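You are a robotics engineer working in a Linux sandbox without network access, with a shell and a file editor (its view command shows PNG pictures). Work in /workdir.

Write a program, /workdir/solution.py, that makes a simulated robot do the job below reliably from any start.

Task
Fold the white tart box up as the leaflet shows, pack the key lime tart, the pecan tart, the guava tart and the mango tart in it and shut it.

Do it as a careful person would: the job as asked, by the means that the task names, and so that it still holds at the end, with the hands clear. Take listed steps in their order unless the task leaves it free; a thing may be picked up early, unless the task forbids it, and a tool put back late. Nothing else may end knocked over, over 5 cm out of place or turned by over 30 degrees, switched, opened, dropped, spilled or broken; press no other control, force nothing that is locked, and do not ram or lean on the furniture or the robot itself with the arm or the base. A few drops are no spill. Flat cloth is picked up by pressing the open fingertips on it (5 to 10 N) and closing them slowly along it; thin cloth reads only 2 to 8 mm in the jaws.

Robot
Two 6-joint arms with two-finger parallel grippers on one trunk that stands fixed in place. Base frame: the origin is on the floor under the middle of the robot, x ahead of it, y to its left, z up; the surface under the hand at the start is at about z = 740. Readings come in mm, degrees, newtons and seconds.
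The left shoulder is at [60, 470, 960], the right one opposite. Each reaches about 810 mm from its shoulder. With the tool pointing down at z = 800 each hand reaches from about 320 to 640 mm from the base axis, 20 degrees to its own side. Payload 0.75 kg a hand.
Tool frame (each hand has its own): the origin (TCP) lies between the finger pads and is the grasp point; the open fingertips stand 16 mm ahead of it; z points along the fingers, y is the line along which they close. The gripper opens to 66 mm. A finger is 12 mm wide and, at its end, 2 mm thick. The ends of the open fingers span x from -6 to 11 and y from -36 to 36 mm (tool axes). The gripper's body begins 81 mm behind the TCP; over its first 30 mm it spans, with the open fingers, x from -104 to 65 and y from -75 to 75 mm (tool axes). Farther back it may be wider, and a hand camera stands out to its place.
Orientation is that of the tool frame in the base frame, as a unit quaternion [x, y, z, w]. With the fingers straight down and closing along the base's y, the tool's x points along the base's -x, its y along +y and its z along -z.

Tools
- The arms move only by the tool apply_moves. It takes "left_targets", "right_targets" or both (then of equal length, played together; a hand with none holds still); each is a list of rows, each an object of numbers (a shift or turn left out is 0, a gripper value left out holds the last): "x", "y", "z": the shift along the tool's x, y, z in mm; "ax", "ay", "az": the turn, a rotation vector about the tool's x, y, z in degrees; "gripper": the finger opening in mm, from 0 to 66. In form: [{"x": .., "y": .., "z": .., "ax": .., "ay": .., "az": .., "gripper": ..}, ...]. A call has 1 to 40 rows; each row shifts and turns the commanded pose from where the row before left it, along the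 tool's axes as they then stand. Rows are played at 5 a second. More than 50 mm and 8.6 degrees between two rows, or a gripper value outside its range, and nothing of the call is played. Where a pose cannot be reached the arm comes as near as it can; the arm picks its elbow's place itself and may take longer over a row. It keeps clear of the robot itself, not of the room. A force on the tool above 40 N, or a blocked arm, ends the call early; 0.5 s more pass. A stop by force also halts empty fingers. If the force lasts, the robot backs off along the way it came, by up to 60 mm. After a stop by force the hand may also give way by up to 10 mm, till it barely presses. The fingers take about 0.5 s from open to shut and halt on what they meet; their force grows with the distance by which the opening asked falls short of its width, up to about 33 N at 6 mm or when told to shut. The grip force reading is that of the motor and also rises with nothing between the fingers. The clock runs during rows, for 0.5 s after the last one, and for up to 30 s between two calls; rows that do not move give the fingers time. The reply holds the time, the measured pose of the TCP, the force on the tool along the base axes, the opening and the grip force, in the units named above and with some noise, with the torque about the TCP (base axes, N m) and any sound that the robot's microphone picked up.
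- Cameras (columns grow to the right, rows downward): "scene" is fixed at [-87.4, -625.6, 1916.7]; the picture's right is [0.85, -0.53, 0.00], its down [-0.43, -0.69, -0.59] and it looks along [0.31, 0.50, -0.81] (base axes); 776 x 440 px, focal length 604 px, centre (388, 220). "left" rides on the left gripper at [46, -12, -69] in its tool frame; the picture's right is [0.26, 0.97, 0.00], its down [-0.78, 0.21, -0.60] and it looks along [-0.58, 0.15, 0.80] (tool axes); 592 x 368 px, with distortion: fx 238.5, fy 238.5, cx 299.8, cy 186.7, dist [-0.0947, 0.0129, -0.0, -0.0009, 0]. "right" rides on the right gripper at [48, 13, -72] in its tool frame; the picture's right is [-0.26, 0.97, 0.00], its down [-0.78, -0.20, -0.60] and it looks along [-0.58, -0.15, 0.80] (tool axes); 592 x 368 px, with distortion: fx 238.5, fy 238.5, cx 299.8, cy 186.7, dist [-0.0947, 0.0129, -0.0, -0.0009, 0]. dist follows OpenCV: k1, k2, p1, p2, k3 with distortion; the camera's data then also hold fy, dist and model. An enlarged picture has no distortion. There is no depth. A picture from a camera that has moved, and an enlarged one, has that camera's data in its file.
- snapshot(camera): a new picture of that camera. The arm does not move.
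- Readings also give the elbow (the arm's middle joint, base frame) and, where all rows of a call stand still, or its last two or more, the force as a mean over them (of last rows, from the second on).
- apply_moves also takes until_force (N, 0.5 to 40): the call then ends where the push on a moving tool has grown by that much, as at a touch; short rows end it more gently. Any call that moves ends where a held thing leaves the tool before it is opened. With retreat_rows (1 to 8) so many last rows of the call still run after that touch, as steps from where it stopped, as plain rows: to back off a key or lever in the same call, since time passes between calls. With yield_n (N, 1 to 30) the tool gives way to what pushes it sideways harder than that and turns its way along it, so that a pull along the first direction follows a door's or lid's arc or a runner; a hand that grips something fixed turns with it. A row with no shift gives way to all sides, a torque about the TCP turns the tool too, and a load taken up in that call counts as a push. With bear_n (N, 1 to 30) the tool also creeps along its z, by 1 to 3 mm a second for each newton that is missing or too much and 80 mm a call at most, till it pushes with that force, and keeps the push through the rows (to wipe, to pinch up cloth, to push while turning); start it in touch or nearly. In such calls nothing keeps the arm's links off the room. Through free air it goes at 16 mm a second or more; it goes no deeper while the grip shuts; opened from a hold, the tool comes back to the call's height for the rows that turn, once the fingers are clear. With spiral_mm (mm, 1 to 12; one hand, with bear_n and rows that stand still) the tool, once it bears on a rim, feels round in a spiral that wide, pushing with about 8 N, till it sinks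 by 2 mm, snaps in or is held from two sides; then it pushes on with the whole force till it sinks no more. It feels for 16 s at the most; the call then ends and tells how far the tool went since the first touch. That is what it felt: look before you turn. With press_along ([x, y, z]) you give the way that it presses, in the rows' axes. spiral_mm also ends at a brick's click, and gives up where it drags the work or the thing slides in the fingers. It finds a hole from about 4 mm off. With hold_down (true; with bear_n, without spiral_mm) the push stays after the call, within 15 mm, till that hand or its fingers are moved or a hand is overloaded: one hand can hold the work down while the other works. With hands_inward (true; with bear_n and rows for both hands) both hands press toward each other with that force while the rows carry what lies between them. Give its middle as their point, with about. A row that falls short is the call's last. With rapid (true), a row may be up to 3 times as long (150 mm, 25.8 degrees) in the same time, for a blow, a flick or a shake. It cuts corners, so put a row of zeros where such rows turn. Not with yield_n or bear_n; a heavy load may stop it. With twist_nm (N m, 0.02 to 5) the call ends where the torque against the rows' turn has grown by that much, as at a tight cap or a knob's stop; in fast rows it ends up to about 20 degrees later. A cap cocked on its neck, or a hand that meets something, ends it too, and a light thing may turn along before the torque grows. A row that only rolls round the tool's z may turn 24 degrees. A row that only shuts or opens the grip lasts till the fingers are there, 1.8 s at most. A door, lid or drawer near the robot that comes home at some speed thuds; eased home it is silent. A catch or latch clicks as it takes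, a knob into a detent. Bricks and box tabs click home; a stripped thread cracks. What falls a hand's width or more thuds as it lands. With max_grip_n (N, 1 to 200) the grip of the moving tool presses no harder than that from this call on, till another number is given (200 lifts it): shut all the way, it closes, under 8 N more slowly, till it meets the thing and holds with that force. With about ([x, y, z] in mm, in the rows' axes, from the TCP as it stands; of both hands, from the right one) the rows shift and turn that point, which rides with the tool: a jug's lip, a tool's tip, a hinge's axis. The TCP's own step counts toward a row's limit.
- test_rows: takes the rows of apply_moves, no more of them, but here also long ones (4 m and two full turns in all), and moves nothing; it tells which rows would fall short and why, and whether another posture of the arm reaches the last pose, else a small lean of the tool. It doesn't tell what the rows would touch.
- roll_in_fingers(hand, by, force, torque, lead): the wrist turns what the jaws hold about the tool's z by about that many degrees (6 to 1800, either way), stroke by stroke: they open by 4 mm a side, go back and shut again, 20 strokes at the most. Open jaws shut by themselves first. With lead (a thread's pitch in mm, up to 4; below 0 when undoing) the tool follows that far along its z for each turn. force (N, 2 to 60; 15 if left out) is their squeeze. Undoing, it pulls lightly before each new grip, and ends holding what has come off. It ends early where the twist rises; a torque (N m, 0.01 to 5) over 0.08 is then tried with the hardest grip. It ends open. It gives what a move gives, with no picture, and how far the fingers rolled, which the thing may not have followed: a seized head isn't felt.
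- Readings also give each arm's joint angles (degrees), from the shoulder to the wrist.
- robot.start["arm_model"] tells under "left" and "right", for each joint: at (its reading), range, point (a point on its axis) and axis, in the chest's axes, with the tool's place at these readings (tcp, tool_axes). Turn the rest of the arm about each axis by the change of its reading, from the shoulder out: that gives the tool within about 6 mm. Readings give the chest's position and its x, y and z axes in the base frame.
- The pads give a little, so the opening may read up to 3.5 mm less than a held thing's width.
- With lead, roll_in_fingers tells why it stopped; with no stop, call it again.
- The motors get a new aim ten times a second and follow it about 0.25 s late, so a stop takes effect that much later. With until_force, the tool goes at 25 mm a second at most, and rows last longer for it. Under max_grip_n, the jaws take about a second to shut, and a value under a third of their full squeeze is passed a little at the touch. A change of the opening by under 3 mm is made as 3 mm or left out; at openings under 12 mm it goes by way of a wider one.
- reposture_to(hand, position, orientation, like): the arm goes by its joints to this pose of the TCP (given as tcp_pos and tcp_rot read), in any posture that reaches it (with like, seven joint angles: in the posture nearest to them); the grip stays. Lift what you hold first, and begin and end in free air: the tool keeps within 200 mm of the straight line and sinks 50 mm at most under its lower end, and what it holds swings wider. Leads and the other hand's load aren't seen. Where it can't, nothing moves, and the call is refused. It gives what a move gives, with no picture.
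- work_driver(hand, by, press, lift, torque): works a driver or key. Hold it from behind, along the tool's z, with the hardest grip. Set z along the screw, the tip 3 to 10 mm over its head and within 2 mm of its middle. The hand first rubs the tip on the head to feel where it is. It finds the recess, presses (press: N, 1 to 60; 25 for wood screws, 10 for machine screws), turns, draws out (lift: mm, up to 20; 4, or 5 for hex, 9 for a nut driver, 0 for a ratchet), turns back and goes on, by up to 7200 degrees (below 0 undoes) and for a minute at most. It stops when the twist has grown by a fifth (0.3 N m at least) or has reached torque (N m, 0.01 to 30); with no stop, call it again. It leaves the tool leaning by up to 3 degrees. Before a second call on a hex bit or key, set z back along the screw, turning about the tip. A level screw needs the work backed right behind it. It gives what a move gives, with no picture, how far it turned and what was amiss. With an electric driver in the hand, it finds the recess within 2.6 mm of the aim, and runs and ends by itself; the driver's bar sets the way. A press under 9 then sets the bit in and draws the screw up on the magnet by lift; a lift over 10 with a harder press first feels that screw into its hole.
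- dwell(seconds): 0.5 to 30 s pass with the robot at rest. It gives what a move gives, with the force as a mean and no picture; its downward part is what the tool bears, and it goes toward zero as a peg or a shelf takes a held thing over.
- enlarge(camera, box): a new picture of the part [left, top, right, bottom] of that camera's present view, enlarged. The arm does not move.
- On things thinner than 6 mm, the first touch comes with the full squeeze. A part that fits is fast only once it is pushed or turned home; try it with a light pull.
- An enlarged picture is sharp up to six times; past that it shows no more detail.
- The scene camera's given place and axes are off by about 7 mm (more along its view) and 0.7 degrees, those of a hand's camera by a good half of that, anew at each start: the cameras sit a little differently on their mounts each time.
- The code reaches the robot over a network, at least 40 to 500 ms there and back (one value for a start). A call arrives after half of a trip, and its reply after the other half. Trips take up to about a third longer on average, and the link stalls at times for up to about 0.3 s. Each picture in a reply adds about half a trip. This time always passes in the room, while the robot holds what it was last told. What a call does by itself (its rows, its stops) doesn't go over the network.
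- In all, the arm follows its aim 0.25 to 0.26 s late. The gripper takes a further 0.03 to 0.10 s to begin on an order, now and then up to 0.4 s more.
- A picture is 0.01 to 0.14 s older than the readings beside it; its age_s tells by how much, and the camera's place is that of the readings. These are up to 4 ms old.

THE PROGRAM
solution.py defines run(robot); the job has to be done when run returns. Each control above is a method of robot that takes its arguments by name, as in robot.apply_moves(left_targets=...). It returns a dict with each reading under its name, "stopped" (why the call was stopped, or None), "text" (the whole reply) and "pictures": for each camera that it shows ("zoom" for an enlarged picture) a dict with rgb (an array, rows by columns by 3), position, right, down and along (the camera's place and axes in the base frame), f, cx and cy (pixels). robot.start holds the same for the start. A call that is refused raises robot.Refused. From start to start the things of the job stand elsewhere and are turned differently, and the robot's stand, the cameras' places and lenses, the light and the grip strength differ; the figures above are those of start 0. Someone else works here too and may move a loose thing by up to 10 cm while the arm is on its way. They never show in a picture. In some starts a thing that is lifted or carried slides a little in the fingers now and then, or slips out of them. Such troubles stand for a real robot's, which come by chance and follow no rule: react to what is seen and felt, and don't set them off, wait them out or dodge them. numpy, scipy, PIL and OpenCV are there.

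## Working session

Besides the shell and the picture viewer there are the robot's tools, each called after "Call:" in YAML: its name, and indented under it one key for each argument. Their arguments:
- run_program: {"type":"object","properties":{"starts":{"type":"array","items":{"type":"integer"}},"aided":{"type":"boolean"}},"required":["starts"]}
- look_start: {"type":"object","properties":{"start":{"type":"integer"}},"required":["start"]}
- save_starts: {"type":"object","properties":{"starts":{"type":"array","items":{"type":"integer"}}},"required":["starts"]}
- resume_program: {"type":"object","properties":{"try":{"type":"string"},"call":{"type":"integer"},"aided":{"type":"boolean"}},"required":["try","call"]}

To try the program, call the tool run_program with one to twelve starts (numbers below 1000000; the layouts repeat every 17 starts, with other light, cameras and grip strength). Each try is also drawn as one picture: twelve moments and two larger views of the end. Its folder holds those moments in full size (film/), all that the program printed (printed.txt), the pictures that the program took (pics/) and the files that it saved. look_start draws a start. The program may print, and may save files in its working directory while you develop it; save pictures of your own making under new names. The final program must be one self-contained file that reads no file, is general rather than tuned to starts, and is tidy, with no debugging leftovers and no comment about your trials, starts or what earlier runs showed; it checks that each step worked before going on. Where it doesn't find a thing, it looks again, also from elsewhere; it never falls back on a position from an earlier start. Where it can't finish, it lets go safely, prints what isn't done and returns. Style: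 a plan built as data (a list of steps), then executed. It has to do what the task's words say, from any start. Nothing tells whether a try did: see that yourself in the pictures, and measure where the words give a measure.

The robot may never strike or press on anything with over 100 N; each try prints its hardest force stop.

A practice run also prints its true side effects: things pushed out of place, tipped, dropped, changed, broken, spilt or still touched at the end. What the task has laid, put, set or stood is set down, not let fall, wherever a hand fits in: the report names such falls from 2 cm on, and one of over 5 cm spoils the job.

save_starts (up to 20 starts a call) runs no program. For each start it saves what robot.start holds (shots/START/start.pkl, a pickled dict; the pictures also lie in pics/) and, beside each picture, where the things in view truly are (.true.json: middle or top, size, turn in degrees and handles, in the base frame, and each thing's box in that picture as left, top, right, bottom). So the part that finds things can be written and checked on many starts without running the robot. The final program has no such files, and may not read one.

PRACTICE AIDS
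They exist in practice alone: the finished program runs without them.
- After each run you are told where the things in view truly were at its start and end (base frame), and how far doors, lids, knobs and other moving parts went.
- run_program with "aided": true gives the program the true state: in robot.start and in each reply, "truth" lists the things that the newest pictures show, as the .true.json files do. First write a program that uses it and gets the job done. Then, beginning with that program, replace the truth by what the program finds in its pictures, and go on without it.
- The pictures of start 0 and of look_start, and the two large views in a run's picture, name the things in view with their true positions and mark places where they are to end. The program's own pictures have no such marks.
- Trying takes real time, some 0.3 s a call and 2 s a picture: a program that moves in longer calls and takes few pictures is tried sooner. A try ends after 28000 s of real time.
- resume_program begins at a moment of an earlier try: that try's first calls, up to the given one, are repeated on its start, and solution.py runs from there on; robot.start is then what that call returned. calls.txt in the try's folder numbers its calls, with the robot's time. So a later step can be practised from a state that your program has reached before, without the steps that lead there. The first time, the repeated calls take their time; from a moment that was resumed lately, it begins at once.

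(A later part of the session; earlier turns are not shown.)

```bash
cd /workdir; cat src/b_vision.py
```

```text
# ---------------------------------------------------------------- pictures

def camera_axes(picture):
    return turn(rotvec(np.column_stack([picture[k] for k in ('right', 'down', 'along')])))


# What makes a thing stand out from its surroundings, given red, green and blue.
FEATURES = {'card': lambda r, g, b: (g + b - r) / 2,
            'paper': lambda r, g, b: np.minimum(g, b) - 2 * np.maximum(b - r - 10, 0) - np.maximum(r - g, 0),
            'pastry': lambda r, g, b: g - b,
            'not table': lambda r, g, b: 100 * np.clip(1 - (r - g) / (0.35 * r + 10), 0, 1)}
FLOOR = 12.
DIRECTIONS = 16


class View:
    """A picture, the pose of its camera, and which of its pixels the robot leaves open."""

    def __init__(self, picture, pose, in_the_way, side=None, q=None):
        self.rgb = np.asarray(picture['rgb'], np.float32)
        (self.p, self.R), self.side, self.q = pose, side, q
        self.f = np.array([picture['f'], picture.get('fy', picture['f'])], float)
        self.c = np.array([picture['cx'], picture['cy']], float) - 0.5
        self.dist = np.array(picture.get('dist', np.zeros(5)), float)
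        self.maps = {}
        height, width = self.rgb.shape[:2]
        grid = np.stack(np.meshgrid(np.arange(2, width, 4.), np.arange(2, height, 4.)), -1)
        rays = self.rays(grid.reshape(-1, 2))
        hidden = np.any([s.blocks(self.p, rays) for s in in_the_way], 0).reshape(grid.shape[:2]).astype(np.uint8)
        self.open = 1 - cv2.resize(cv2.dilate(hidden, np.ones((3, 3))), (width, height), interpolation=cv2.INTER_NEAREST)
        self.open[:4] = self.open[-4:] = self.open[:, :4] = self.open[:, -4:] = 0

    def pixels(self, local):
        z = np.maximum(local[..., 2], 1e-3)
        x, y = local[..., 0] / z, local[..., 1] / z
        k1, k2, p1, p2, k3 = self.dist
        r = np.minimum(x * x + y * y, 6.)
        bent = [x * k + 2 * p1 * x * y + p2 * (r + 2 * x * x), y * k + p1 * (r + 2 * y * y) + 2 * p2 * x * y]
        return np.stack(bent, -1) * self.f + self.c

    def project(self, points, pose=None):
        p, R = pose or (self.p, self.R)
        return self.pixels((points - p) @ R)

    def edges(self, points, tangents, pose=None):
        """Where an outline that runs anticlockwise lies in the picture, and its outward normals there."""
        uv = self.project(points, pose)
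        t = self.project(points + tangents, pose) - uv
        return uv, t[..., ::-1] * [-1, 1] / (np.linalg.norm(t, axis=-1, keepdims=True) + 1e-9)

    def rays(self, uv):
        guess = np.clip((uv - self.c) / self.f, -3, 3)
        for _ in range(8):
            local = np.column_stack([guess, np.ones(len(guess))])
            guess = np.clip(guess + (uv - self.pixels(local)) / self.f, -3, 3)
        return local @ self.R.T

    def cells(self, uv):
        height, width = self.open.shape
        return np.clip(uv[..., 1] + 0.5, 0, height - 1).astype(int), np.clip(uv[..., 0] + 0.5, 0, width - 1).astype(int)

    def shows(self, uv):
        return self.open[self.cells(uv)] > 0

    def feature(self, name):
        if name not in self.maps:
            self.maps[name] = np.maximum(FEATURES[name](*cv2.split(cv2.GaussianBlur(self.rgb, (0, 0), 0.6))), 0)
        return self.maps[name]

    def votes(self, name, radius):
        """For each direction and pixel: how much it speaks for an edge there, within a radius, where the feature ends."""
        if (name, radius) not in self.maps:
            F = self.feature(name)
            gx, gy = cv2.Sobel(F, cv2.CV_32F, 1, 0) / 8, cv2.Sobel(F, cv2.CV_32F, 0, 1) / 8
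            drop = 3 * np.hypot(gx, gy) / (cv2.dilate(F, np.ones((5, 5))) + FLOOR)
            strength = np.clip((drop - 0.25) / 0.3, 0, 1) * self.open
            heading = np.degrees(np.arctan2(-gy, -gx))
            disc = cv2.getStructuringElement(cv2.MORPH_ELLIPSE, (2 * radius + 1,) * 2)
            maps = [cv2.dilate(strength * (np.abs(wrap(heading - k * 360 / DIRECTIONS)) < 24), disc) for k in range(DIRECTIONS)]
            self.maps[name, radius] = np.array([(cv2.GaussianBlur(m, (0, 0), 0.6 * radius) - 0.35) * self.open for m in maps], np.float16)
        return self.maps[name, radius]

    def score(self, name, radius, points, tangents):
        uv, n = self.edges(points, tangents)
        k = np.rint(np.arctan2(n[..., 1], n[..., 0]) * DIRECTIONS / (2 * np.pi)).astype(int) % DIRECTIONS
        return self.votes(name, radius)[(k,) + self.cells(uv)].sum(-1, dtype=float)

    def match(self, name, uv, normals, reach):
        """Searches along each normal for the place where the feature ends: whether it is there, and the place."""
        s = np.arange(-reach - 3, reach + 3.01, 0.5)
        line = np.clip(uv[:, None] + normals[:, None] * s[:, None], -99, 9999).astype(np.float32)
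        F = cv2.remap(self.feature(name), line[..., 0], line[..., 1], cv2.INTER_LINEAR)
        k, rows = np.arange(6, len(s) - 6), np.arange(len(uv))[:, None]
        drop = (F[:, k - 3] - F[:, k + 3]) * self.shows(line[:, k])
        relative = drop / (F[:, k - 3] + FLOOR)
        best = (np.sqrt(np.maximum(drop * relative, 0)) * (relative > 0.3) * (1 - 0.5 * np.abs(s[k]) / reach)).argmax(1)
        near = k[best][:, None] + np.arange(-4, 5)
        weight = np.maximum(F[rows, near - 1] - F[rows, near + 1], 0) ** 2 + 1e-9
        offset = (weight * s[near]).sum(1) / weight.sum(1)
        return relative[rows[:, 0], best] > 0.3, uv + normals * offset[:, None]


# ---------------------------------------------------------------- the things

def along_outline(corners, spacing):
    """Evenly spaced points on a closed outline, with its direction at each."""
    corners, points, tangents = np.array(corners, float), [], []
    for a, b in zip(corners, np.roll(corners, -1, 0)):
        count = int(round(np.linalg.norm(b - a) / spacing))
        points += [a + (b - a) * (k + 0.5) / count for k in range(count)]
        tangents += [unit(b - a)] * count
    return np.array(points), np.array(tangents)


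class Outline:
    """A rigid thing, known by an outline that runs anticlockwise as the cameras see it."""

    def __init__(self, feature, corners, spacing):
        self.feature = feature
        self.points, self.tangents = along_outline(corners, spacing)

    def choose(self, view, state):
        return np.arange(len(self.points))

    def place(self, state, chosen):
        R, origin = placed(state)
        return self.points[chosen] @ R.T + origin, self.tangents[chosen] @ R.T


TART = Outline('pastry', [(24.6 * cs(a)[0], 24.6 * cs(a)[1], 22) for a in range(0, 360, 10)], 4)
TIN = Outline('not table', [(85, -85, 5), (85, 85, 5), (-85, 85, 5), (-85, -85, 5)], 8)
LEAFLET = Outline('paper', [(0, 212, 1), (0, -212, 1), (146, -212, 267), (146, 212, 267)], 10)


def leaflet_solids(state):
    R, origin = placed(state)
    return [solid(R @ rot(Y, 28.7), origin, ((0, -213, 0), (170, 213, 305)))]


def tin_solids(state):
    return [solid(*placed(state), ((-85, -85, -60), (85, 85, 8)), ((-68, -68, 0), (68, 68, 25)))]


CARD = 3.


def box_panels():
    """name: (parent, a point on the crease, its axis, outline), in the flat blank's axes: x across, y toward the lid."""
    def both(*half):
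        return list(half) + [(-x, y) for x, y in half[::-1]]
    panels = {'base': (None, None, None, both((91.4, -83.2), (91.4, 79.8))),
              'front': ('base', (0, -83.2), -X, both((92.6, -136.2), (92.6, -83.2))),
              'rim': ('front', (0, -136.2), -X, both((88.4, -143.1), (88.4, -136.2))),
              'inner': ('rim', (0, -143.1), -X, both((32.8, -192.7), (34.8, -195.6), (65.8, -195.6), (67.8, -192.7),
                                                     (85.6, -192.7), (88.4, -143.1))),
              'back': ('base', (0, 79.8), X, both((91.2, 79.8), (91.2, 132.9))),
              'lid': ('back', (0, 132.9), X, both((87.3, 132.9), (87.3, 286))),
              'flap': ('lid', (0, 286), X, both((82, 286), (70.3, 331.2)))}
    for s in (1, -1):
        def own(*points):
            return [(s * x, y) for x, y in points[::s]]
        panels['side', s] = ('base', (s * 91.4, 0), -s * Y, own((91.4, -80.2), (144.2, -80.2), (144.2, 76.6), (91.4, 76.6)))
        panels['ear', s, -1] = (('side', s), (0, -80), -X, own((94.7, -138.7), (132, -138.7), (142, -119), (142, -80), (94.7, -80)))
        panels['ear', s, 1] = (('side', s), (0, 76.4), X, own((94.7, 76.4), (142, 76.4), (142, 116.7), (132.3, 136.7), (94.7, 136.7)))
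        panels['wing', s] = ('lid', (s * 86.8, 0), -s * Y, own((86.8, 139.3), (97.7, 142.6), (104.5, 147.5), (114, 159), (122.3, 172),
                                                               (131.1, 188.4), (131.1, 262), (86.8, 278.8)))
    return panels


class Card:
    """The box: panels on creases. Its state holds x, y, yaw and, under each panel's name, the angle of its crease."""
    feature = 'card'

    def __init__(self):
        self.panels = box_panels()
        self.names = list(self.panels)
        self.labels = np.full((1200, 640), -1, np.int16)
        samples = []
        for k, (*_, corners) in enumerate(self.panels.values()):
            cv2.fillPoly(self.labels, [np.rint((np.array(corners) + (160, 220)) * 32).astype(np.int32)], k, shift=4)
            points, tangents = along_outline([c + (0,) for c in corners], 5)
            samples.append((np.full(len(points), k), points, tangents))
        self.panel, self.points, self.tangents = map(np.concatenate, zip(*samples))
        self.cut = self.label(self.points + 1.2 * np.cross(self.tangents, Z)) < 0

    def label(self, points):
        return self.labels[np.clip(np.rint((points[..., 1] + 220) * 2), 0, 1199).astype(int),
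                           np.clip(np.rint((points[..., 0] + 160) * 2), 0, 639).astype(int)]

    def beyond(self, crease):
        """The panels that turn with a crease."""
        out = [crease]
        for name, (parent, *_) in self.panels.items():
            if parent in out:
                out.append(name)
        return out

    def fold(self, state):
        """For each panel, the turn and shift that take it from the flat blank to where it is."""
        out = {'base': placed(state)}
        for name, (parent, point, axis, _) in self.panels.items():
            if parent:
                (R, origin), Q, hinge = out[parent], rot(axis, state.get(name, 0.)), np.r_[point, CARD / 2]
                out[name] = R @ Q, origin + R @ (hinge - Q @ hinge)
        return map(np.array, zip(*out.values()))

    def solids(self, state):
        return [solid(R, origin, (np.r_[np.min(panel[3], 0), 0], np.r_[np.max(panel[3], 0), CARD]))
                for R, origin, panel in zip(*self.fold(state), self.panels.values())]

    def edge(self, state):
        index = np.arange(0, len(self.points), 2)
        return self.place(state, np.column_stack([index, 0 * index]))[0]

    def choose(self, view, state):
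        """The stretches of edge that should stand out in a view: against the table, or by their brown cut."""
        R, origin = self.fold(state)
        eye = np.einsum('kji,kj->ki', R, view.p - origin)
        above = eye[self.panel, 2] > CARD / 2
        chosen = np.column_stack([np.arange(len(above)), above])
        points, tangents = self.place(state, chosen)
        uv, n = view.edges(points, tangents)

        def first_panel(pixels):
            rays = np.einsum('kji,nj->kni', R, view.rays(pixels))
            faces = np.where(eye[:, 2] > CARD / 2, CARD, 0)
            depth = (faces - eye[:, 2])[:, None] / np.where(rays[..., 2] == 0, 1e-9, rays[..., 2])
            hit = (self.label(eye[:, None] + rays * depth[..., None]) == np.arange(len(R))[:, None]) & (depth > 0)
            depth = np.where(hit, depth, np.inf)
            return depth.argmin(0), depth.min(0)
        inside, depth_inside = first_panel(uv - 2 * n)
        depth_outside = first_panel(uv + 4 * n)[1]
        other_face = self.place(state, np.column_stack([chosen[:, 0], ~above]))[0]
        cut_shows = self.cut & (((view.project(other_face) - uv) * n).sum(1) > 1.5)
        behind = depth_outside > (points - view.p) @ view.R[:, 2] + 6
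        return chosen[(inside == self.panel) & np.isfinite(depth_inside) & (np.isinf(depth_outside) | cut_shows & behind)]

    def place(self, state, chosen):
        (R, origin), (index, above) = self.fold(state), chosen.T
        k = self.panel[index]
        points = np.einsum('nij,nj->ni', R[k], self.points[index] + np.outer(above, CARD * Z)) + origin[k]
        return points, np.einsum('nij,nj->ni', R[k], self.tangents[index]) * (2 * above - 1)[:, None]

    def among(self, chosen, names):
        return np.isin(self.panel[chosen[:, 0]], [self.names.index(name) for name in names])


BOX = Card()
CREASE_RANGES = {'side': (0, 140), 'ear': (-60, 140), 'front': (0, 110), 'back': (0, 110), 'wing': (0, 150), 'flap': (0, 120)}


# ---------------------------------------------------------------- finding them

def improve(misses, z, noise, rounds):
    """Gauss-Newton steps toward small misses, of which those far above the noise count little, and small values z."""
    for _ in range(rounds):
        miss = misses(z)
        slopes = np.column_stack([(misses(z + 1e-3 * way) - miss) / 1e-3 for way in np.eye(len(z))])
        weighted = slopes.T / (noise ** 2 + miss ** 2) / 4
        z = z - np.linalg.solve(weighted @ slopes + np.eye(len(z)), weighted @ miss + z)
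    return z


def radius_for(view, state, step):
    return int(np.clip(0.6 * step * view.f[0] / np.linalg.norm(view.p - placed(state)[1]) + 1, 2, 12))


def score_places(thing, views, state, spread, step, yaws, most=160):
    """Scores a grid of places round a state: (scores, their x and y, their yaw)."""
    axes = [np.arange(-(reach // step), reach // step + 1) * step for reach in spread]
    places = spot(state) + np.stack(np.meshgrid(*axes), -1).reshape(-1, 2)
    shifts = np.column_stack([places, np.zeros(len(places))])[:, None]
    scores = np.zeros((len(yaws), len(places)))
    for view in views:
        chosen = thing.choose(view, state)
        chosen = chosen[::len(chosen) // most + 1]
        for k, yaw in enumerate(yaws):
            points, tangents = thing.place({**state, 'x': 0, 'y': 0, 'yaw': yaw}, chosen)
            scores[k] += view.score(thing.feature, radius_for(view, state, step), points + shifts, tangents)
    return scores, places


def search(thing, views, state, spread, step, turns):
    yaws = state['yaw'] + np.asarray(turns, float)
    scores, places = score_places(thing, views, state, spread, step, yaws)
    k, j = np.unravel_index(scores.argmax(), scores.shape)
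    return {**state, 'x': places[j, 0], 'y': places[j, 1], 'yaw': wrap(yaws[k])}


def likely_angles(state, crease):
    """The angles to try for a crease. The front wall's rim and inner wall curl alike, and the lid swings with the back wall."""
    if crease == 'lid':
        return [{'back': back, 'lid': lid, 'flap': state['flap'] and (90 if back + lid > 160 else 50)}
                for back in range(3, 94, 5) for lid in range(2, 98, 5)]
    curls = [{'rim': angle, 'inner': angle} for angle in (0, 45, 60, 90)] if crease == 'front' else [{}]
    least, most = CREASE_RANGES[crease if isinstance(crease, str) else crease[0]]
    return [{crease: angle, **curl} for angle in range(least, most + 1, 4) for curl in curls]


def search_crease(views, state, crease):
    panels = BOX.beyond('back' if crease == 'lid' else crease)

    def score(trial):
        chosen = [BOX.choose(view, trial) for view in views]
        return sum(view.score('card', 3, *BOX.place(trial, some[BOX.among(some, panels)])) for view, some in zip(views, chosen))
    return max(({**state, **angles} for angles in likely_angles(state, crease)), key=score)


Match = namedtuple('Match', 'view chosen found uv normals')
Fit = namedtuple('Fit', 'state share count matches')


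def refine(thing, views, state, doubts, slack=(1., 0.2), reaches=(8, 5, 3, 2)):
    """Pulls the outline onto the edges in the pictures. doubts: how far each value may be off; slack: each camera."""
    scale = np.r_[list(doubts.values()), np.tile(np.repeat(slack, 3), len(views))]

    def unpack(z):
        x = z * scale
        poses = [(view.p + e[:3], turn(e[3:]) @ view.R) for view, e in zip(views, x[len(doubts):].reshape(-1, 6))]
        return {**state, **{name: state.get(name, 0.) + change for name, change in zip(doubts, x)}}, poses

    def misses(z):
        now, poses = unpack(z)
        return [((m.view.project(thing.place(now, m.chosen)[0], pose) - m.uv) * m.normals).sum(1) for m, pose in zip(matches, poses)]

    def found_misses(z):
        return np.concatenate([some[m.found] for some, m in zip(misses(z), matches)])

    z = np.zeros(len(scale))
    for reach in reaches:
        (now, poses), matches = unpack(z), []
        for view, pose in zip(views, poses):
            chosen = thing.choose(view, now)
            uv, normals = view.edges(*thing.place(now, chosen), pose)
            shown = view.shows(uv)
            if shown.any():
                matches.append(Match(view, chosen[shown], *view.match(thing.feature, uv[shown], normals[shown], reach), normals[shown]))
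            else:
                matches.append(Match(view, chosen[shown], shown[shown], uv[shown], normals[shown]))
        z = improve(found_misses, z, reach / 4, 3)
    matches = [m._replace(found=m.found & (np.abs(miss) < 1.3)) for m, miss in zip(matches, misses(z))]
    found = np.concatenate([m.found for m in matches])
    return Fit(unpack(z)[0], found.sum() / max(len(found), 1), found.sum(), matches)


def support(fit, panels):
    """How many of the edge points of some panels were found, and what share of those looked for."""
    found = np.concatenate([m.found[BOX.among(m.chosen, panels)] for m in fit.matches])
    return found.sum(), found.sum() / max(len(found), 1)


def find_tarts(view, around, spread):
    """The tarts that a view shows round a place, best first."""
    (scores,), places = score_places(TART, [view], {**around, 'yaw': 0}, spread, 4, [0])
    tarts = []
    while scores.max() > 4 and len(tarts) < 6:
        x, y = places[scores.argmax()]
        scores[np.linalg.norm(places - (x, y), axis=1) < 38] = 0
        fit = refine(TART, [view], {'x': x, 'y': y, 'yaw': 0}, {'x': 10, 'y': 10}, (0.01, 0.01), (6, 4))
        match = fit.matches[0]
        uv = view.project(TART.place(fit.state, match.chosen)[0])
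        on_rim = np.linalg.norm(uv - match.uv, axis=1) < 2.2 * view.f[0] / np.linalg.norm(view.p - placed(fit.state)[1]) + 0.7
        if on_rim.sum() >= 18 and on_rim.mean() > 0.7:
            tarts.append({**fit.state, 'flavour': flavour(view, fit.state), 'seen': on_rim.sum() / len(TART.points)})
    return tarts


def flavour(view, tart):
    """Tells the filling by differences between its colours, which glare leaves alone, measured against the crust's."""
    def colours(radii, z):
        ring = [(r * cs(a)[0], r * cs(a)[1], z) for r in radii for a in range(0, 360, 8)]
        uv = view.project(placed(tart)[1] + np.array(ring))
        return view.rgb[view.cells(uv)][view.shows(uv)]
    filling, crust = colours((11, 13, 15), 21), colours((22,), 23)
    if len(filling) < 20 or len(crust) < 10:
        return None
    red, green, blue = filling.T / max(np.percentile(crust, 60, axis=0) @ (1, 0, -1), 1)
    if np.median(red - green) < 0.06:
        return 'key lime'
    if np.percentile(green - blue, 25) > 0.35:
        return 'mango'
    return 'guava' if np.percentile(green - blue, 85) > 0.43 else 'pecan'


ERROR_SIZES = np.repeat([3., 15, 3.5, 8, 0.4, 0.5], [6, 3, 2, 1, 3, 2])


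def calibrate(arms, sightings):
    """Fits each arm's errors, and the places of the flat blank, to its edges as seen from many poses.

    sightings: for each place where the blank lay, its state and the matches made there.
    Returns the mean miss, in pixels, in the view that agrees least."""
    def unpack(z):
        errors = dict(zip(SIDES, z[:34].reshape(2, 17) * ERROR_SIZES))
        return errors, [{**state, 'x': state['x'] + x, 'y': state['y'] + y, 'yaw': state['yaw'] + yaw}
                        for (state, _), (x, y, yaw) in zip(sightings, z[34:].reshape(-1, 3) * (100, 100, 20))]

    def misses(z):
        (errors, states), out = unpack(z), []
        for state, seen in zip(states, edges):
            R, origin = placed(state)
            for view, points, uv, normals in seen:
                pose = arms[view.side].camera(view.q, errors[view.side])
                out.append(((view.project(points @ R.T + origin, pose) - uv) * normals).sum(1))
        return out

    edges = [[(m.view, BOX.place({'x': 0, 'y': 0, 'yaw': 0}, m.chosen[m.found])[0] - TABLE * Z, m.uv[m.found], m.normals[m.found])
              for m in matches] for _, matches in sightings]
    z = np.concatenate([arms[side].errors / ERROR_SIZES for side in SIDES] + [np.zeros(3 * len(sightings))])
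    z = improve(lambda z: np.concatenate(misses(z)), z, 1.8, 10)
    (errors, states), worst = unpack(z), max(np.abs(some).mean() for some in misses(z))
    for side in SIDES:
        arms[side].errors = errors[side]
    for (state, _), new in zip(sightings, states):
        state.update(new)
    return worst
```

```bash
cd /workdir; cat src/c_scripts.py
```

```text
# ---------------------------------------------------------------- scripts, in the box's axes (z from the table)

Travel = namedtuple('Travel', 'side aim')  # through free air, round everything
Look = namedtuple('Look', 'side')  # is the box still where it was?
Move = namedtuple('Move', 'aims options')
Grip = namedtuple('Grip', 'side width rows squeeze', defaults=(4, None))
Wait = namedtuple('Wait', 'seconds')

MIDDLE = (3, 0, 0)  # of the shut fingertips, in the tool's axes


def move(side, aims, **options):
    return Move({side: aims}, options)


def both(left, right, **options):
    return Move({'left': left, 'right': right}, options)


def touch(point, R, where=MIDDLE, grip=None, push=(0, 0, 0)):
    """The aim that puts a place on the fingertips at a point."""
    return Aim(np.array(point, float) - R @ where, R, grip, np.array(push, float))


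def carried(aim, R, origin):
    return Aim(R @ aim.tip + origin, R @ aim.R, aim.grip, R @ aim.push)


def aims_of(script):
    """Each (side, aim) of a script, with the opening that the fingers then have."""
    widths, out = dict.fromkeys(SIDES, 66), []
    for part in script:
        if isinstance(part, Grip):
            widths[part.side] = part.width
        for side, aims in ({part.side: [part.aim]} if isinstance(part, Travel) else getattr(part, 'aims', {})).items():
            for aim in aims:
                widths[side] = widths[side] if aim.grip is None else aim.grip
                out.append((side, aim._replace(grip=widths[side])))
    return out


def hold(side, point, R, force, width=0, above=65, where=None):
    """Fingertips that keep the card from sliding: the script that sets them down and the one that lifts them."""
    if where is None:
        where = min([(-3, 0, 0), (9, 0, 0)], key=lambda corner: (R @ corner)[2]) if width else MIDDLE

    def at(height, push=0):
        return touch(point + height * Z, R, where, width, -push * Z)
    down = [Travel(side, at(above)), Look(side), move(side, [at(11)], free=True), move(side, [at(0), at(0, force)], step=5)]
    return down, [move(side, [at(0), at(above)], free=True)]


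def one_finger(out, sideways, finger, along):
    """Aims for one open fingertip at a flat edge: so far out, so high, and rolled, yawed and leaning like a scoop."""
    corners = np.array([(-3, 33 * finger, 0), (9, 33 * finger, 0.)])

    def aim(far, high, roll, yaw, scoop, push=(0, 0)):
        R = rot(np.cross(sideways, out), yaw) @ rot(np.cross(Z, out), scoop) @ rot(np.cross(Z, sideways), roll) @ frame(-Z, finger * out)
        c = corners @ R.T
        tip = out * (far - (c @ out).min()) + sideways * (along - (c @ sideways).mean()) + Z * (high - c[:, 2].min())
        return Aim(tip, R, 66, out * push[0] + Z * push[1])
    return aim


def get_under(side, finger, edge):
    """Presses a fingertip against a flat edge and rocks it, so that the edge climbs on to it."""
    return [Travel(side, finger(edge + 10, 70, -2, 10, 5)), Look(side),
            move(side, [finger(edge + 10, 10, -2, 10, 5)], free=True),
            move(side, [finger(edge + 8, 0, -2, 10, 5), finger(edge + 8, 0, -2, 10, 5, (0, -3))]
                 + [finger(edge, 0, -2, 10, 5, (-force, -3)) for force in (0, 4, 8, 11)], step=3),
            move(side, [finger(edge, 0, 25, 10, 5, (-11, -3))]
                 + [finger(edge - 0.5, 0, 25, yaw, scoop, (-11, -3)) for yaw, scoop in ((2, 8), (-3, 12), (-6, 16))], spin=3)]


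def raise_side(box, s):
    """The right hand holds the base; the left gets under a side and bends it well past upright, for it springs back."""
    ahead = 1 if abs(wrap(box['yaw'])) < 90 else -1
    far = s * ahead > 0
    finger = one_finger(s * X, s * Y, s * ahead, 45 if far else -45)
    down, up = hold('right', np.array([-20 * s, -30 * ahead, CARD]), leaning(0, 35 * ahead, -ahead * X), 20, 66, 75)

    def arc(angle, force=4):
        along, across, steep = np.array(cs(angle)), np.array(cs(angle - 90)), np.array(cs(74))
        overlap = np.interp(angle, (10, 40, 74), (6, 7, 13))
        x, z = (91.4, 1.5) + 1.5 * across + 52.8 * along - overlap * (steep if angle < 74 else along)
        roll = 25 if far else np.interp(angle, (40, 110), (25, -15))
        return finger(x, max(z, 0), roll, -6, 16, -force * (across if angle > 74 else np.array(cs(-16))))
    return down + get_under('left', finger, 144.2) + [
        move('left', [arc(10, 8), arc(15, 7), arc(20, 6), arc(30, 5)], step=3),
        move('left', [arc(angle) for angle in range(40, 141, 10)] + [arc(150, 6), arc(160, 12)], step=6), Wait(5),
        move('left', [arc(angle, 1) for angle in (140, 130, 120, 110)]
             + [finger(x, z, 25 if far else -5, -6, 16) for x, z in ((100, 42), (112, 50), (115, 80))], step=8)] + up


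def fold_ear(box, s, end):
    """The left hand pinches an ear and twists it well past square."""
    c, n = cs(np.clip(box['side', s], 80, 90))
    up, inward, hinge = np.array([s * c, 0, n]), np.array([-s * n, 0, c]), np.array([s * 91.4, 76.4 if end > 0 else -80, 1.5])
    lean = 12 if (s, end) == (1, -1) else 0
    first = box['ear', s, end] + 10

    def aim(angle, height=33, grip=None):
        along = end * Y * cs(angle)[0] + inward * cs(angle)[1]
        R = frame(along * cs(lean)[1] - up * cs(lean)[0], np.cross(s * along, up))
        return Aim(hinge + up * height + along * (43 - 3 * s), R, grip)
    down, lift = hold('right', np.array([60 if (s, end) == (-1, -1) else -35, -175, CARD]), leaning(0, 35, Y), 10, above=40)
    return down + [Travel('left', aim(first, 85, 56)), Look('left'), move('left', [aim(first)], free=True),
                   Grip('left', 0, squeeze=15), move('left', [aim(a) for a in np.linspace(first, 153, 28)], spin=7), Wait(4),
                   move('left', [aim(a) for a in np.linspace(153, 90, 11)], spin=7), Grip('left', 20, 3),
                   move('left', [aim(90, 85)], free=True)] + lift


def upright(y, z, lean, width, finger=0, push=(0, 0)):
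    """An aim in the box's middle plane, closing along it; finger 1 is the one nearer the lid."""
    return touch((0, y, z), leaning(0, lean, Y), (3, finger * width / 2, 0), width, (0, *push))


def pin_base():
    return hold('left', np.array([0, 25, CARD + 1]), leaning(0, -28, Y), 22, above=80)


def raise_front(box):
    """The right hand gets under the end of the front and stands it up."""
    finger, (down, up) = one_finger(-Y, X, -1, 0), pin_base()

    def arc(angle):
        c, n = cs(angle)
        return finger(83.2 + 80 * c + 2 * n, 80 * n, 0, 0, 42)
    return down + get_under('right', finger, 192.7) + [
        move('right', [finger(191, 0, 25, -6, 28, (-4, -2)), finger(188, 0, 20, -6, 40, (-2, -1))], spin=3),
        move('right', [finger(178, 1, 10, 0, 42), finger(168, 8, 0, 0, 42)], step=4),
        move('right', [arc(angle) for angle in range(15, 96, 10)], step=8), Wait(2),
        move('right', [arc(angle) for angle in (85, 70, 55, 45)] + [finger(200, 60, 0, 0, 42), finger(200, 80, 0, 0, 42)], step=12)] + up


LATCH_PULL = 70


def roll_front(box):
    """One finger rolls the inner wall over the other, which backs the front wall; then both squeeze them together."""
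    down, up = pin_base()

    def arc(angle):
        c, n = cs(angle)
        return upright(-83.2 - 88 * c - 2 * n, 88 * n, 42, 66, 1)

    def over(angle):
        c, n = cs(angle)
        y, z = -83.2 + 6.9 * min(angle / 110, 1) + 36 * n - 2 * c, 54.5 + 36 * c + 2 * n
        lean = np.interp(angle, (0, 45, 90, 120, 150), (42, 35, 30, 20, 12))
        width = min(66, (y - np.interp(angle, (45, 90), (-105, -86))) / cs(lean)[0])
        return upright(y, z, lean, width, 1, (4 * max(c, 0.5), -3 * n))
    if box['rim'] + box['inner'] < 50:
        start = [upright(-178, 78, 42, 66, 1), upright(-165, 62, 42, 66, 1)]
        rise, first = [arc(angle) for angle in (50, 60, 70, 80)] + [over(0)], 15
    else:
        start = [over(75)._replace(tip=over(75).tip + shift) for shift in ((0, -70, 45), (0, -50, 0))]
        rise, first = [over(75)], 90
    tuck = [upright(y - pull * LATCH_PULL, z, lean, width, 1, (0, -3)) for y, z, lean, width, pull in
            ((-53, 21, 10, 33, 0), (-56, 17, 6, 30, 1 / 3), (-57, 15, 0, 30, 2 / 3), (-57, 15, -10, 35, 1))]

    def pinch(z, lean, width, force=0):
        return upright(-80 - LATCH_PULL, z, lean, width, 0, (0, -force))
    return down + [Travel('right', start[0]), move('right', start[1:], free=True), move('right', rise, step=8),
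                   move('right', [over(angle) for angle in [*range(first, 91, 15), 100, 110, 120, 130, 140]], step=5, spin=3),
                   move('left', [up[0].aims['left'][0], touch((0, 30, 25), leaning(0, -28, Y)), touch((0, 70, 115), leaning(0, -28, Y))]),
                   move('right', tuck, step=8, spin=3, squeeze=200),
                   move('right', [pinch(18, -10, 0, 3)] * 6 + [pinch(18, 0, 0, 3)], spin=3),
                   move('right', [pinch(18, 0, 0, 3)] * 3 + [pinch(12, 0, 0, 12), pinch(3, 0, 0, 12), pinch(3, 0, 0, 12)], step=3, squeeze=10),
                   move('right', [pinch(5, 0, 0)] + [pinch(5, 0, 30)] * 3 + [pinch(85, 0, 30)], free=True)]


def click_tabs(box):
    """A light pinch slides down the double wall and takes the tabs into their slots."""
    return [Travel('right', upright(-79.5, 85, 0, 36)), Look('right'), move('right', [upright(-79.5, 34, 0, 36)], free=True),
            Grip('right', 0, 6, 10),
            move('right', [upright(-79.5, z, 0, 0, 0, (0, -force)) for z, force in ((34, 8), (34, 8), (24, 12), (14, 12))], step=3),
            move('right', [upright(-79.5, 14, 0, 0)] * 2 + [upright(-79.5, 14, 0, 30)] * 3 + [upright(-79.5, 85, 0, 30)], free=True)]


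def press_rim(y, forces):
    """Both fingertips press on the top of the front wall."""
    def at(z, force=0):
        return touch((0, y, z), leaning(0, 0, -X), grip=66, push=-force * Z)
    return [Travel('right', at(105)), Look('right'), move('right', [at(80)], free=True), move('right', [at(57)], step=4),
            move('right', [at(57, force) for force in forces for _ in range(2)]), Wait(2),
            move('right', [at(57), at(90)], step=8, free=True)]


def raise_back(box):
    """The right hand tips the box by its front wall; the left gets under the lid and pushes it up past upright."""
    pivot, pinch = np.array([0, -84.7, 0]), upright(-80, 32, 0, 0)

    def tipped(tilt, force):
        Q = rot(X, tilt)
        return Aim(pivot + Q @ (pinch.tip - pivot), Q @ pinch.R, None, -force * Z)

    def arc(angle, radius, lean, tilt=0):
        c, n = cs(angle)
        point = np.array([0, 79.8 + radius * c + 4 * n, 1.5 + radius * n - 4 * c])
        return touch(pivot + rot(X, tilt) @ (point - pivot), leaning(0, -lean, Y), grip=0)
    shares, ready = np.linspace(0, 1, 16)[1:], arc(-9, 290, 80, 30)
    return [Travel('left', ready), Travel('right', upright(-80, 85, 0, 40)), Look('right'),
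            move('right', [upright(-80, 32, 0, 40)], free=True), Grip('right', 0, 5, 200),
            move('right', [tipped(0, 8), tipped(0, 3)] + [tipped(tilt, 3) for tilt in (10, 20, 30)], spin=3),
            move('left', [arc(-9, 265, 80, 30), arc(-7, 182, 80, 30)], free=True),
            both([arc(40 * k - 5, 182 + 6 * k, 80 - 5 * k, 30 * (1 - k)) for k in shares],
                 [tipped(30 * (1 - k), 3 + 7 * k) for k in shares], step=40, spin=8),
            move('left', [arc(*v) for v in ((50, 189, 70), (65, 190, 65), (80, 191, 60), (90, 192, 55), (103, 192, 50))], step=10), Wait(4),
            move('left', [arc(*v) for v in ((80, 191, 60), (65, 195, 65), (50, 200, 70), (40, 210, 70), (36, 280, 70))], step=15),
            move('right', [pinch]), Grip('right', 40), move('right', [upright(-80, 85, 0, 40)], free=True)]


def chain(angles, lengths, out=0):
    """Along back wall, lid and flap at these crease angles: the point that lies out from the last, and that one's slope."""
    point, slope = np.array([79.8, 1.5]), 0
    for angle, length in zip(angles, lengths):
        slope += angle
        point = point + length * np.array(cs(slope))
    return np.r_[0, point + out * np.array(cs(slope - 90))], slope


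def lid_axes(box, ahead=0):
    """The middle of the lid's hinge, the way along the lid and the way its inside faces."""
    hinge, slope = chain((box['back'] + ahead, box['lid']), (53.1, 0))
    return hinge, np.r_[0, cs(slope)], np.r_[0, cs(slope + 90)]


def hold_floor(y):
    return hold('right', np.array([0, y, CARD]), leaning(0, 20, -X), 20, 66, 80)


def twist_wing(box, s):
    """The left hand pinches a wing from the lid's end and twists it in."""
    (hinge, along, inside), (down, up), first = lid_axes(box), hold_floor(25), box['wing', s]

    def aim(angle, far=114, grip=None):
        out = s * X * cs(angle)[0] + inside * cs(angle)[1]
        return touch(hinge + 86.8 * s * X + far * along + 30 * out, frame(-along, np.cross(out, along)), grip=grip)
    return down + [Travel('left', aim(first, 185, 60)), Look('left'), move('left', [aim(first)], free=True), Grip('left', 0, 4, 200),
                   move('left', [aim(a) for a in np.linspace(first, 108, 19)], spin=7), Wait(2),
                   move('left', [aim(a) for a in np.linspace(108, 70, 8)], spin=7), Grip('left', 24, 3),
                   move('left', [aim(70, 215)], free=True)] + up


def crease_wing(box, s):
    """One finger lifts the lid against its spring; the other, outside the wing, squeezes the wing almost flat on it."""
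    down, up = hold_floor(25)

    def aim(width, angle, inset=27, far=113, back=0, push=0, lifted=21):
        (hinge, along, inside), (c, n) = lid_axes(box, lifted), cs(angle)
        across, inward = s * X * c + inside * n, inside * c - s * X * n
        R = frame(inward * cs(20)[1] - along * cs(20)[0], np.cross(s * inward, along))
        point = hinge + (86.8 - inset) * s * X - 1.5 * inside + far * along + across * width / 2 - back * inward
        return touch(point, R, (9 if s > 0 else -3, 0, 0), width, -push * s * X)
    squeeze = [aim(58, 39, push=1), aim(49, 48, push=2), aim(42, 59, push=3), aim(35, 70, push=3), aim(27, 78, 31, push=3)]
    return down + [Travel('left', aim(66, 27, far=215, back=70, lifted=10)), Look('left'),
                   move('left', [aim(66, 27, back=70, lifted=10)], free=True),
                   move('left', [aim(66, 27, lifted=10), aim(66, 33)], step=10, squeeze=200), move('left', squeeze, spin=3, step=4),
                   Grip('left', 13, 25), Grip('left', 60),
                   move('left', [aim(66, 60, 20, lifted=12), aim(66, 60, 20, 215, lifted=12)], spin=7, free=True)] + up


def bend_flap(box):
    """The left hand pinches the flap and bends it only just past square: what springs back later holds the lid shut."""
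    back, first, (down, up) = box['back'], box['flap'], hold_floor(0)

    def aim(wall, angle, far=27, grip=None):
        point, slope = chain((wall, box['lid'], angle), (53.1, 153.1, far))
        return touch(point, frame(np.r_[0, cs(slope + 180)], np.r_[0, cs(slope - 90)]), grip=grip)
    bend = [aim(back + (30 - back) * k, first + (98 - first) * k) for k in np.linspace(0, 1, 16)]
    ease = [aim(30 + (back - 30) * k, 98 - 43 * k) for k in np.linspace(0, 1, 8)]
    return down + [Travel('left', aim(back, first, 90, 66)), Look('left'), move('left', bend[:1], free=True), Grip('left', 0, 4, 200),
                   move('left', bend, spin=7), Wait(2), move('left', ease, spin=7), Grip('left', 50),
                   move('left', [aim(back, 55, 90)], free=True)] + up


def backstop(y, z, force=0):
    return touch((0, y, z), leaning(0, -45, Y), grip=0, push=-force * Y)


def on_flap(ajar, angle, width, lean, far=26, out=2, force=4):
    """The outer finger on the flap; the other then lies over the lid."""
    point = chain((89, 91 - ajar, angle), (53.1, 153.1, far), out)[0]
    return touch(point, leaning(0, lean, Y), (3, -width / 2, 0), width, force * Y)


def on_lid(ajar, width, lean, out=2):
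    return touch(chain((89, 91 - ajar), (53.1, 128), out)[0], leaning(0, lean, Y), (3, width / 2, 0), width)


def swing_lid(box):
    """The right hand holds the front wall while the left swings the lid over; then the right takes the lid by its flap."""
    down = hold('right', np.array([0, -79, 56]), leaning(0, 50, Y), 15, above=40, where=(3, -2, 0))[0]
    back, lid, rim = box['back'], box['lid'], down[-1].aims['right'][0]

    def behind(wall, angle, far, lean):
        return touch(chain((wall, angle), (53.1, far), 4)[0], leaning(0, -lean, Y), grip=0)
    swing = [behind(back, lid + 3, 85, 75)] + [behind(max(back, wall), max(lid, angle), far, lean) for wall, angle, far, lean in (
        (60, 12, 87, 70), (75, 14, 88, 65), (90, 18, 90, 55), (90, 30, 92, 50), (90, 42, 94, 45), (90, 54, 95, 42), (90, 65, 96, 40))]
    return down + [
        Travel('left', behind(back - 12, lid, 240, 75)), move('left', [behind(back - 12, lid, 85, 75)], free=True),
        move('left', swing, step=10), Wait(3),
        move('right', [rim, Aim(np.array([0, -82, 62]), rim.R), Aim(np.array([0, -140, 75]), rim.R),
                       Aim(np.array([0, -140, 135]), leaning(0, 35, Y), 50), on_flap(25, 57, 50, 25, out=22, force=0)], free=True),
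        move('right', [on_flap(25, 57, 50, 25, force=0), on_flap(23, 66, 45, 25, force=0)], step=4),
        move('left', [Aim(swing[-1].tip + 25 * Z, swing[-1].R), backstop(115, 100), backstop(100, 42)], free=True)]


def shut_lid(box):
    """The left hand backs the box; the right bends the flap in and guides it down behind the front wall."""
    ajar = 180 - box['back'] - box['lid']
    guide = [(23, 80, 41, 27), (23, 92, 38, 29), (23, 103, 35, 31), (21, 110, 35, 32), (17, 110, 35, 34), (13, 107, 35, 35),
             (10, 104, 35, 25, 19), (7, 100, 35, 15, 12)]
    if ajar > 30:
        start = swing_lid(box)
    else:
        ajar, flap = max(ajar, 10), box['flap']
        start = [Travel('left', backstop(125, 90)), Travel('right', on_flap(ajar + 5, flap, 45, 30, out=30, force=0)), Look('right'),
                 move('left', [backstop(100, 42)], free=True), move('right', [on_flap(ajar, flap, 40, 30, out=8, force=0)], free=True)]
        guide = [(ajar, 105, 35, 33)] + [pose for pose in guide[3:] if pose[0] <= ajar]
    return start + [
        move('left', [backstop(85, 42)], step=5), both([backstop(85, 42, 3)], [on_flap(*pose) for pose in guide], step=4),
        both([backstop(85, 42)], [on_lid(6, 50, 5), on_lid(5, 66, 0)], step=5), move('right', [on_lid(0, 66, 0)], step=4), Wait(4),
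        both([backstop(130, 50)], [on_lid(0, 66, 0, 40)], step=8, free=True),
        both([backstop(300, 110)], [Aim(np.array([0, -150, 170]), leaning(0, 0, Y))], free=True)]


def grasp_side(box, s, closing):
    """The left hand's pinch on a standing side, near the card's centre of weight: (above it, on it)."""
    angle = np.clip(box['side', s] + 2, 80, 90)
    up = np.array([s * cs(angle)[0], 0, cs(angle)[1]])
    R = frame(-up, closing * X)
    return [Aim(np.array([s * 91.4, 30, 1.5]) + up * height, R, grip) for height, grip in ((90, 50), (32, None))]


def push_box(far):
    """Both fingertips push the shut box along, low on its front wall."""
    def at(y, z):
        return touch((0, y, z), leaning(0, 30, -X), grip=66)
    return [Travel('right', at(-108, 75)), Look('right'), move('right', [at(-102, 20)], free=True),
            move('right', [at(far - 88, 20), at(far - 105, 22)], step=8), move('right', [at(far - 125, 80)], free=True)]
```

```bash
cd /workdir; cat src/d_work.py
```

```text
# ---------------------------------------------------------------- where a script fits

TOP = solid(np.eye(3), (0, 0, 0), ((170, -500, TABLE - 30), (800, 800, TABLE)))
TRUNK = solid(np.eye(3), (0, 0, 0), ((-130, -130, 600), (130, 130, 833)))
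POSE = ('x', 'y', 'yaw')
AMPLE, ENOUGH = 22., 9.


def posed(values, state=None):
    return {**(state or {}), **dict(zip(POSE, values))}


def pose_of(state):
    return np.array([state[name] for name in POSE], float)


class Room:
    """The room that the arms and the card have during a script, depending on where the box lies."""

    def __init__(self, job, script, nearest=295):
        self.job, self.aims, self.nearest = job, aims_of(script), nearest
        self.hands = np.concatenate([hand_solid(side, aim.tip, aim.R, aim.grip).points() for side, aim in self.aims])
        self.card = BOX.edge(posed((0, 0, 0), job.box)) - TABLE * Z

    def margins(self, pose):
        R, origin = placed(posed(pose))
        near, reach, turning = dict.fromkeys(SIDES, UNWOUND), dict.fromkeys(SIDES, AMPLE), AMPLE
        for side, aim in self.aims:
            arm, aim = self.job.arms[side], carried(aim, R, origin)
            reach[side] = min(reach[side], arm.spare_reach(aim))
            if arm.spare_reach(aim) > -5:
                near[side] = arm.solve(aim, near[side])
                turning = min(turning, 2 * spare_turn(near[side]) - 6)
        hands, card = self.hands @ R.T + origin, self.card @ R.T + origin
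        others = leaflet_solids(self.job.leaflet) + tin_solids(self.job.tin)
        return np.array([*reach.values(), turning, pose[0] - self.nearest, PLATE.distance(hands) - 6, TRUNK.distance(card)]
                        + [s.distance(points) + slack for s in others for points, slack in ((hands, 0), (card, 5))])

    def least(self, pose):
        return self.margins(pose).min()

    def best(self, usual, turning=True, ample=AMPLE):
        """The pose near a usual one that has ample room, or else the most; found by ever finer steps."""
        @functools.lru_cache(maxsize=None)
        def cost(change):
            return (np.maximum(ample - self.margins(usual + np.array(change) / (1, 1, 3)), 0) ** 3).sum() + 0.04 * np.dot(change, change)
        ways, change = np.array(list(itertools.product((0, -1, 1), (0, -1, 1), (0, -1, 1) if turning else (0,)))), (0, 0, 0)
        for step in (32, 16, 8, 4, 2):
            last = None
            while change != last and cost(change) > 0:
                last, change = change, min(map(tuple, change + ways * step), key=cost)
        return usual + np.array(change) / (1, 1, 3)


# ---------------------------------------------------------------- working at the table

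def gaze(arm, eye, target, azimuth):
    """The aim that puts a hand's camera at a place and has a target in the open part of its picture."""
    R = frame(target - eye, np.r_[cs(azimuth), 0]) @ rot(Y, 16)
    return Aim(eye - R @ (arm.mount[0] - TIP * Z), R, 66)


def rest(side):
    return Aim(np.array([330, 380 if side == 'left' else -380, 1040.]), leaning(0, 0, Y))


# Where each camera looks from, and at what, from the middle of the box.
ON_BASE = {'right': ((0, -190, 230), (0, -20, 10)), 'left': ((0, 110, 270), (0, 40, 0))}
ON_LID = {'right': ((0, -160, 250), (0, 60, 60)), 'left': ((0, 190, 400), (0, 150, 100))}


class Job(Rig):
    """What is known of the things on the table, and the means to move among them and to move them."""

    def __init__(self, robot):
        super().__init__(robot)
        self.box = self.leaflet = self.tin = self.tin_home = self.held = self.troubled = None
        self.sightings, self.wary = [], True

    def obstacles(self, side):
        known = ((self.box, BOX.solids), (self.leaflet, leaflet_solids), (self.tin, tin_solids))
        return [TOP, PLATE] + self.other(side).solids() + [s for state, solids in known if state for s in solids(state)]

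    def travel(self, side, aim):
        """Goes to an aim by the joints, as directly as the things round it allow."""
        arm, things = self.arms[side], self.obstacles(side)
        ends, width = (arm.q, arm.joints(aim)), arm.width if aim.grip is None else aim.grip
        rooms = [(arm.tip(q)[0], gap(arm.solids(q, width), things)) for q in ends]

        def lifted(q, level):
            tip, R = arm.tip(q)
            higher = Aim(np.r_[tip[:2], max(tip[2], level)], R)
            return arm.solve(higher, q) if arm.spare_reach(higher) > 0 else q

        def through(corners):
            path = []
            for a, b in zip(corners, corners[1:]):
                count = int(np.ceil(max(np.abs(b - a).max() / 6.5, np.linalg.norm(arm.tip(b)[0] - arm.tip(a)[0]) / 36) - 1e-6))
                path += [a + (b - a) * k / count for k in range(1, count + 1)]
            return path or [corners[-1]]

        def lack(path):
            return max(max(min(25, *(room + 0.3 * np.linalg.norm(arm.tip(q)[0] - tip) for tip, room in rooms))
                           - gap(arm.solids(q, width), things), 3 - spare_turn(q)) for q in path)
        aside = arm.joints(rest(side))
        detours = [[]] + [[np.r_[aside[:5], q[5]] for q in ends]]
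        tried = []
        for detour, level in itertools.product(detours, (0, 850, 910, 980, 1060)):
            path = through([ends[0], lifted(ends[0], level), *detour, lifted(ends[1], level), ends[1]])
            tried.append((lack(path), path))
            if tried[-1][0] < 4:
                break
        worst, path = min(tried, key=lambda option: option[0])
        if worst > 15:
            raise Unreachable(f'no free way for the {side} hand')
        self.go({side: [Aim(*arm.tip(q), aim.grip) for q in path]}, 45, 8, free=True, squeeze=200)
        if np.linalg.norm(arm.tip(arm.q_read)[0] - aim.tip) > 15:
            arm.reset()
            self.settle(side, aim)

    def retire(self, side):
        if np.linalg.norm(self.arms[side].tip()[0] - rest(side).tip) > 10:
            self.travel(side, rest(side))

    def vantage(self, side, eye, target):
        """Takes a camera to a place, or as near to it as the arm goes with ease."""
        arm, things = self.arms[side], self.obstacles(side)
        for share in (0, 0.12, 0.25, 0.45, 0.7):
            place = eye + (rest(side).tip + 60 * Z - eye) * share
            poses = arm.easy_poses([gaze(arm, place, target, azimuth) for azimuth in range(0, 360, 30)])
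            for q in sorted(poses, key=lambda q: np.abs(q - arm.q).max() + 0.3 * abs(q[5])):
                if gap(arm.solids(q, 66), things) > 28:
                    return self.travel(side, Aim(*arm.tip(q), 66))
        self.retire(side)

    def view_from(self, side, eye, target):
        self.vantage(side, np.array(eye, float), np.array(target, float))
        return self.view(side)

    def fit_box(self, views, spread, creases):
        """Fits the box near its last known state; if the given creases aren't as thought, tries all their angles."""
        def fitted(state):
            doubts = {name: 3 for name in BOX.names[1:] if state[name] or name in creases}
            return refine(BOX, views, state, {'x': 5, 'y': 5, 'yaw': 2, **doubts})
        state = self.box
        if spread > 50:
            state = search(BOX, views, state, (spread, spread), 10, range(-36, 37, 4))
        fit = fitted(search(BOX, views, state, (min(spread, 50),) * 2, 4, range(-8, 9, 2)))
        if 'lid' in creases or not all(shown(fit, crease) for crease in creases):
            state = fit.state
            for crease in creases:
                state = search_crease(views, state, crease)
            fit = max(fit, fitted(state), key=lambda option: option.count * option.share)
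        return fit

    def look(self, creases=()):
        """Measures the box with both cameras, from other places too if need be."""
        eyes = ON_LID if self.box['back'] > 20 or self.box['flap'] else ON_BASE
        for swing, higher in ((0, 0), (35, 50), (-35, 100)):
            origin = placed(self.box)[1]
            for side, (eye, target) in eyes.items():
                self.vantage(side, origin + rot(Z, swing) @ eye + higher * Z, origin + target)
            views = [self.view(side, leaflet_solids(self.leaflet)) for side in eyes]
            for spread in (44, 150):
                fit = self.fit_box(views, spread, creases)
                if fit.share > 0.6 and fit.count > 60 and all(shown(fit, crease) for crease in creases):
                    self.box = fit.state
                    return fit
        raise Trouble('the box cannot be made out')

    def glance(self, side):
        fit = refine(BOX, [self.view(side)], self.box, {'x': 6, 'y': 6, 'yaw': 2})
        looked_for = sum(len(m.found) for m in fit.matches)
        if looked_for > 25 and (fit.share < 0.35 or np.linalg.norm(spot(fit.state) - spot(self.box)) > 8):
            raise Moved('the box seems to have moved')

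    def play(self, script):
        R, origin = placed(self.box)
        aims = [(side, carried(aim, R, origin)) for side, aim in aims_of(script)]
        for side, arm in self.arms.items():
            others = [hand_solid(s, aim.tip, aim.R, aim.grip) for s, aim in aims if s != side]
            if len(others) == len(aims) or others and gap(arm.solids(), others[::3]) < 45:
                self.retire(side)
        for part in script:
            if isinstance(part, Travel):
                self.travel(part.side, carried(part.aim, R, origin))
            elif isinstance(part, Move):
                self.go({side: [carried(aim, R, origin) for aim in some] for side, some in part.aims.items()}, **part.options)
            elif isinstance(part, Grip):
                self.stay(part.side, part.rows, part.width, squeeze=part.squeeze)
            elif isinstance(part, Wait):
                self.call('dwell', seconds=part.seconds)
            elif self.wary:
                self.glance(part.side)

    def let_go(self):
        """Sets down a tart in hand, eases off, opens the fingers a little and draws both hands back along them."""
        way, self.held = self.held, None
        if way:
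            with contextlib.suppress(Trouble):
                self.go({'right': way}, step=12)
        for side, arm in self.arms.items():
            tip, R = arm.tip()
            if gap(arm.solids()[:1], self.obstacles(side)) < 20:
                back = [Aim(tip - far * R[:, 2], R) for far in (20, 45, 70)]
                with contextlib.suppress(Trouble):
                    self.go({side: [Aim(tip, R)] * 2})
                    self.stay(side, 3, min(arm.width + 16, 66), squeeze=200)
                    self.go({side: [Aim(tip, R)] + [aim for aim in back if arm.spare_reach(aim) > 0]}, step=12)

    def position(self, build, usual):
        """Has the box lie where a script fits, near its usual place if it must be moved."""
        for _ in range(7):
            room, standing = Room(self, build(self.box)), [s for s in (1, -1) if self.box['side', s] > 70]
            here = pose_of(self.box)
            if room.least(here) > ENOUGH:
                return
            goal = room.best(np.r_[usual[:2], usual[2] if standing else here[2]], bool(standing))
            if room.least(here) > room.least(goal) - 4:
                return
            if standing:
                self.carry(goal, standing)
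            else:
                self.drag(goal[:2])
            self.look()
        raise Trouble('the box cannot be put where there is room')

    def drag(self, goal):
        """Slides the flat blank some way toward a place, under the left fingertips."""
        R, origin = placed(self.box)
        shift = goal - spot(self.box)
        far, way = min(np.linalg.norm(shift), 110), np.r_[unit(shift), 0] @ R

        def script(point, closing):
            down, up = hold('left', point, leaning(0, 0, closing), 8, 66)
            pressed = down[-1].aims['left'][-1]
            end = pressed._replace(tip=pressed.tip + far * way)
            return down + [move('left', [end._replace(push=end.push + 4 * way)], step=8), move('left', [Aim(end.tip, end.R)]),
                           move('left', [Aim(end.tip + 60 * Z, end.R)], free=True)]
        options = [script(np.array([x, y, CARD]), closing) for x in (0, -45, 45) for y in (35, 170, -40) for closing in (Y, -Y, X, -X)]
        self.play(max(options, key=lambda option: Room(self, option, 0).margins(pose_of(self.box))[[0, 2, 4, 6]].min()))
        self.box = posed(spot(self.box) + 0.75 * far * unit(shift), self.box)

    def route(self, room, goal):
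        """Poses that lead the box to a goal, each shifted to where there is room: (the least room, the poses)."""
        here = pose_of(self.box)
        count = int(max(np.linalg.norm(goal[:2] - here[:2]) / 50, abs(goal[2] - here[2]) / 10)) + 1
        poses, aside = [], np.zeros(3)
        for k in range(1, count):
            direct = here + (goal - here) * k / count
            poses.append(room.best(direct + 0.7 * aside, False, 15))
            aside = poses[-1] - direct
        return min(map(room.least, [here, *poses, goal])), poses + [goal]

    def carry(self, goal, standing):
        """The left hand pinches a standing side and slides the box to a goal."""
        options, turned = [], wrap(goal[2] - self.box['yaw'])
        for s, closing, more in itertools.product(standing, (1, -1), (turned, turned - np.sign(turned) * 360)):
            above, on = grasp_side(self.box, s, closing)
            room = Room(self, [move('left', [above, on])], 220)
            start = self.arms['left'].easy_poses([carried(on, *placed(self.box))])
            if start and abs(more) < 230 and abs(start[0][5] + more) < 200:
                least, poses = self.route(room, np.r_[goal[:2], self.box['yaw'] + more])
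                aims = [carried(on, *placed(posed(pose))) for pose in poses]
                if self.follows('left', start[0], aims):
                    options.append((min(least, 15) - 0.01 * abs(start[0][5]), above, on, aims))
        if not options:
            raise Unreachable('no hold to carry the box by')
        _, above, on, aims = max(options, key=lambda option: option[0])
        self.play([Travel('left', above), Look('left'), move('left', [on], free=True), Grip('left', 0, 4, 200)])
        self.go({'left': aims}, step=12, spin=3, carrying=True)
        self.box = posed(goal, self.box)
        self.stay('left', 3, 36)
        self.go({'left': [carried(above._replace(grip=None), *placed(self.box))]}, free=True)

    def follows(self, side, q, aims):
        try:
            for aim in aims:
                q = self.arms[side].joints(aim, q)
        except Unreachable:
            return False
        return True


def shown(fit, crease):
    count, share = support(fit, BOX.beyond(crease))
    return count >= 6 and share > 0.55
```

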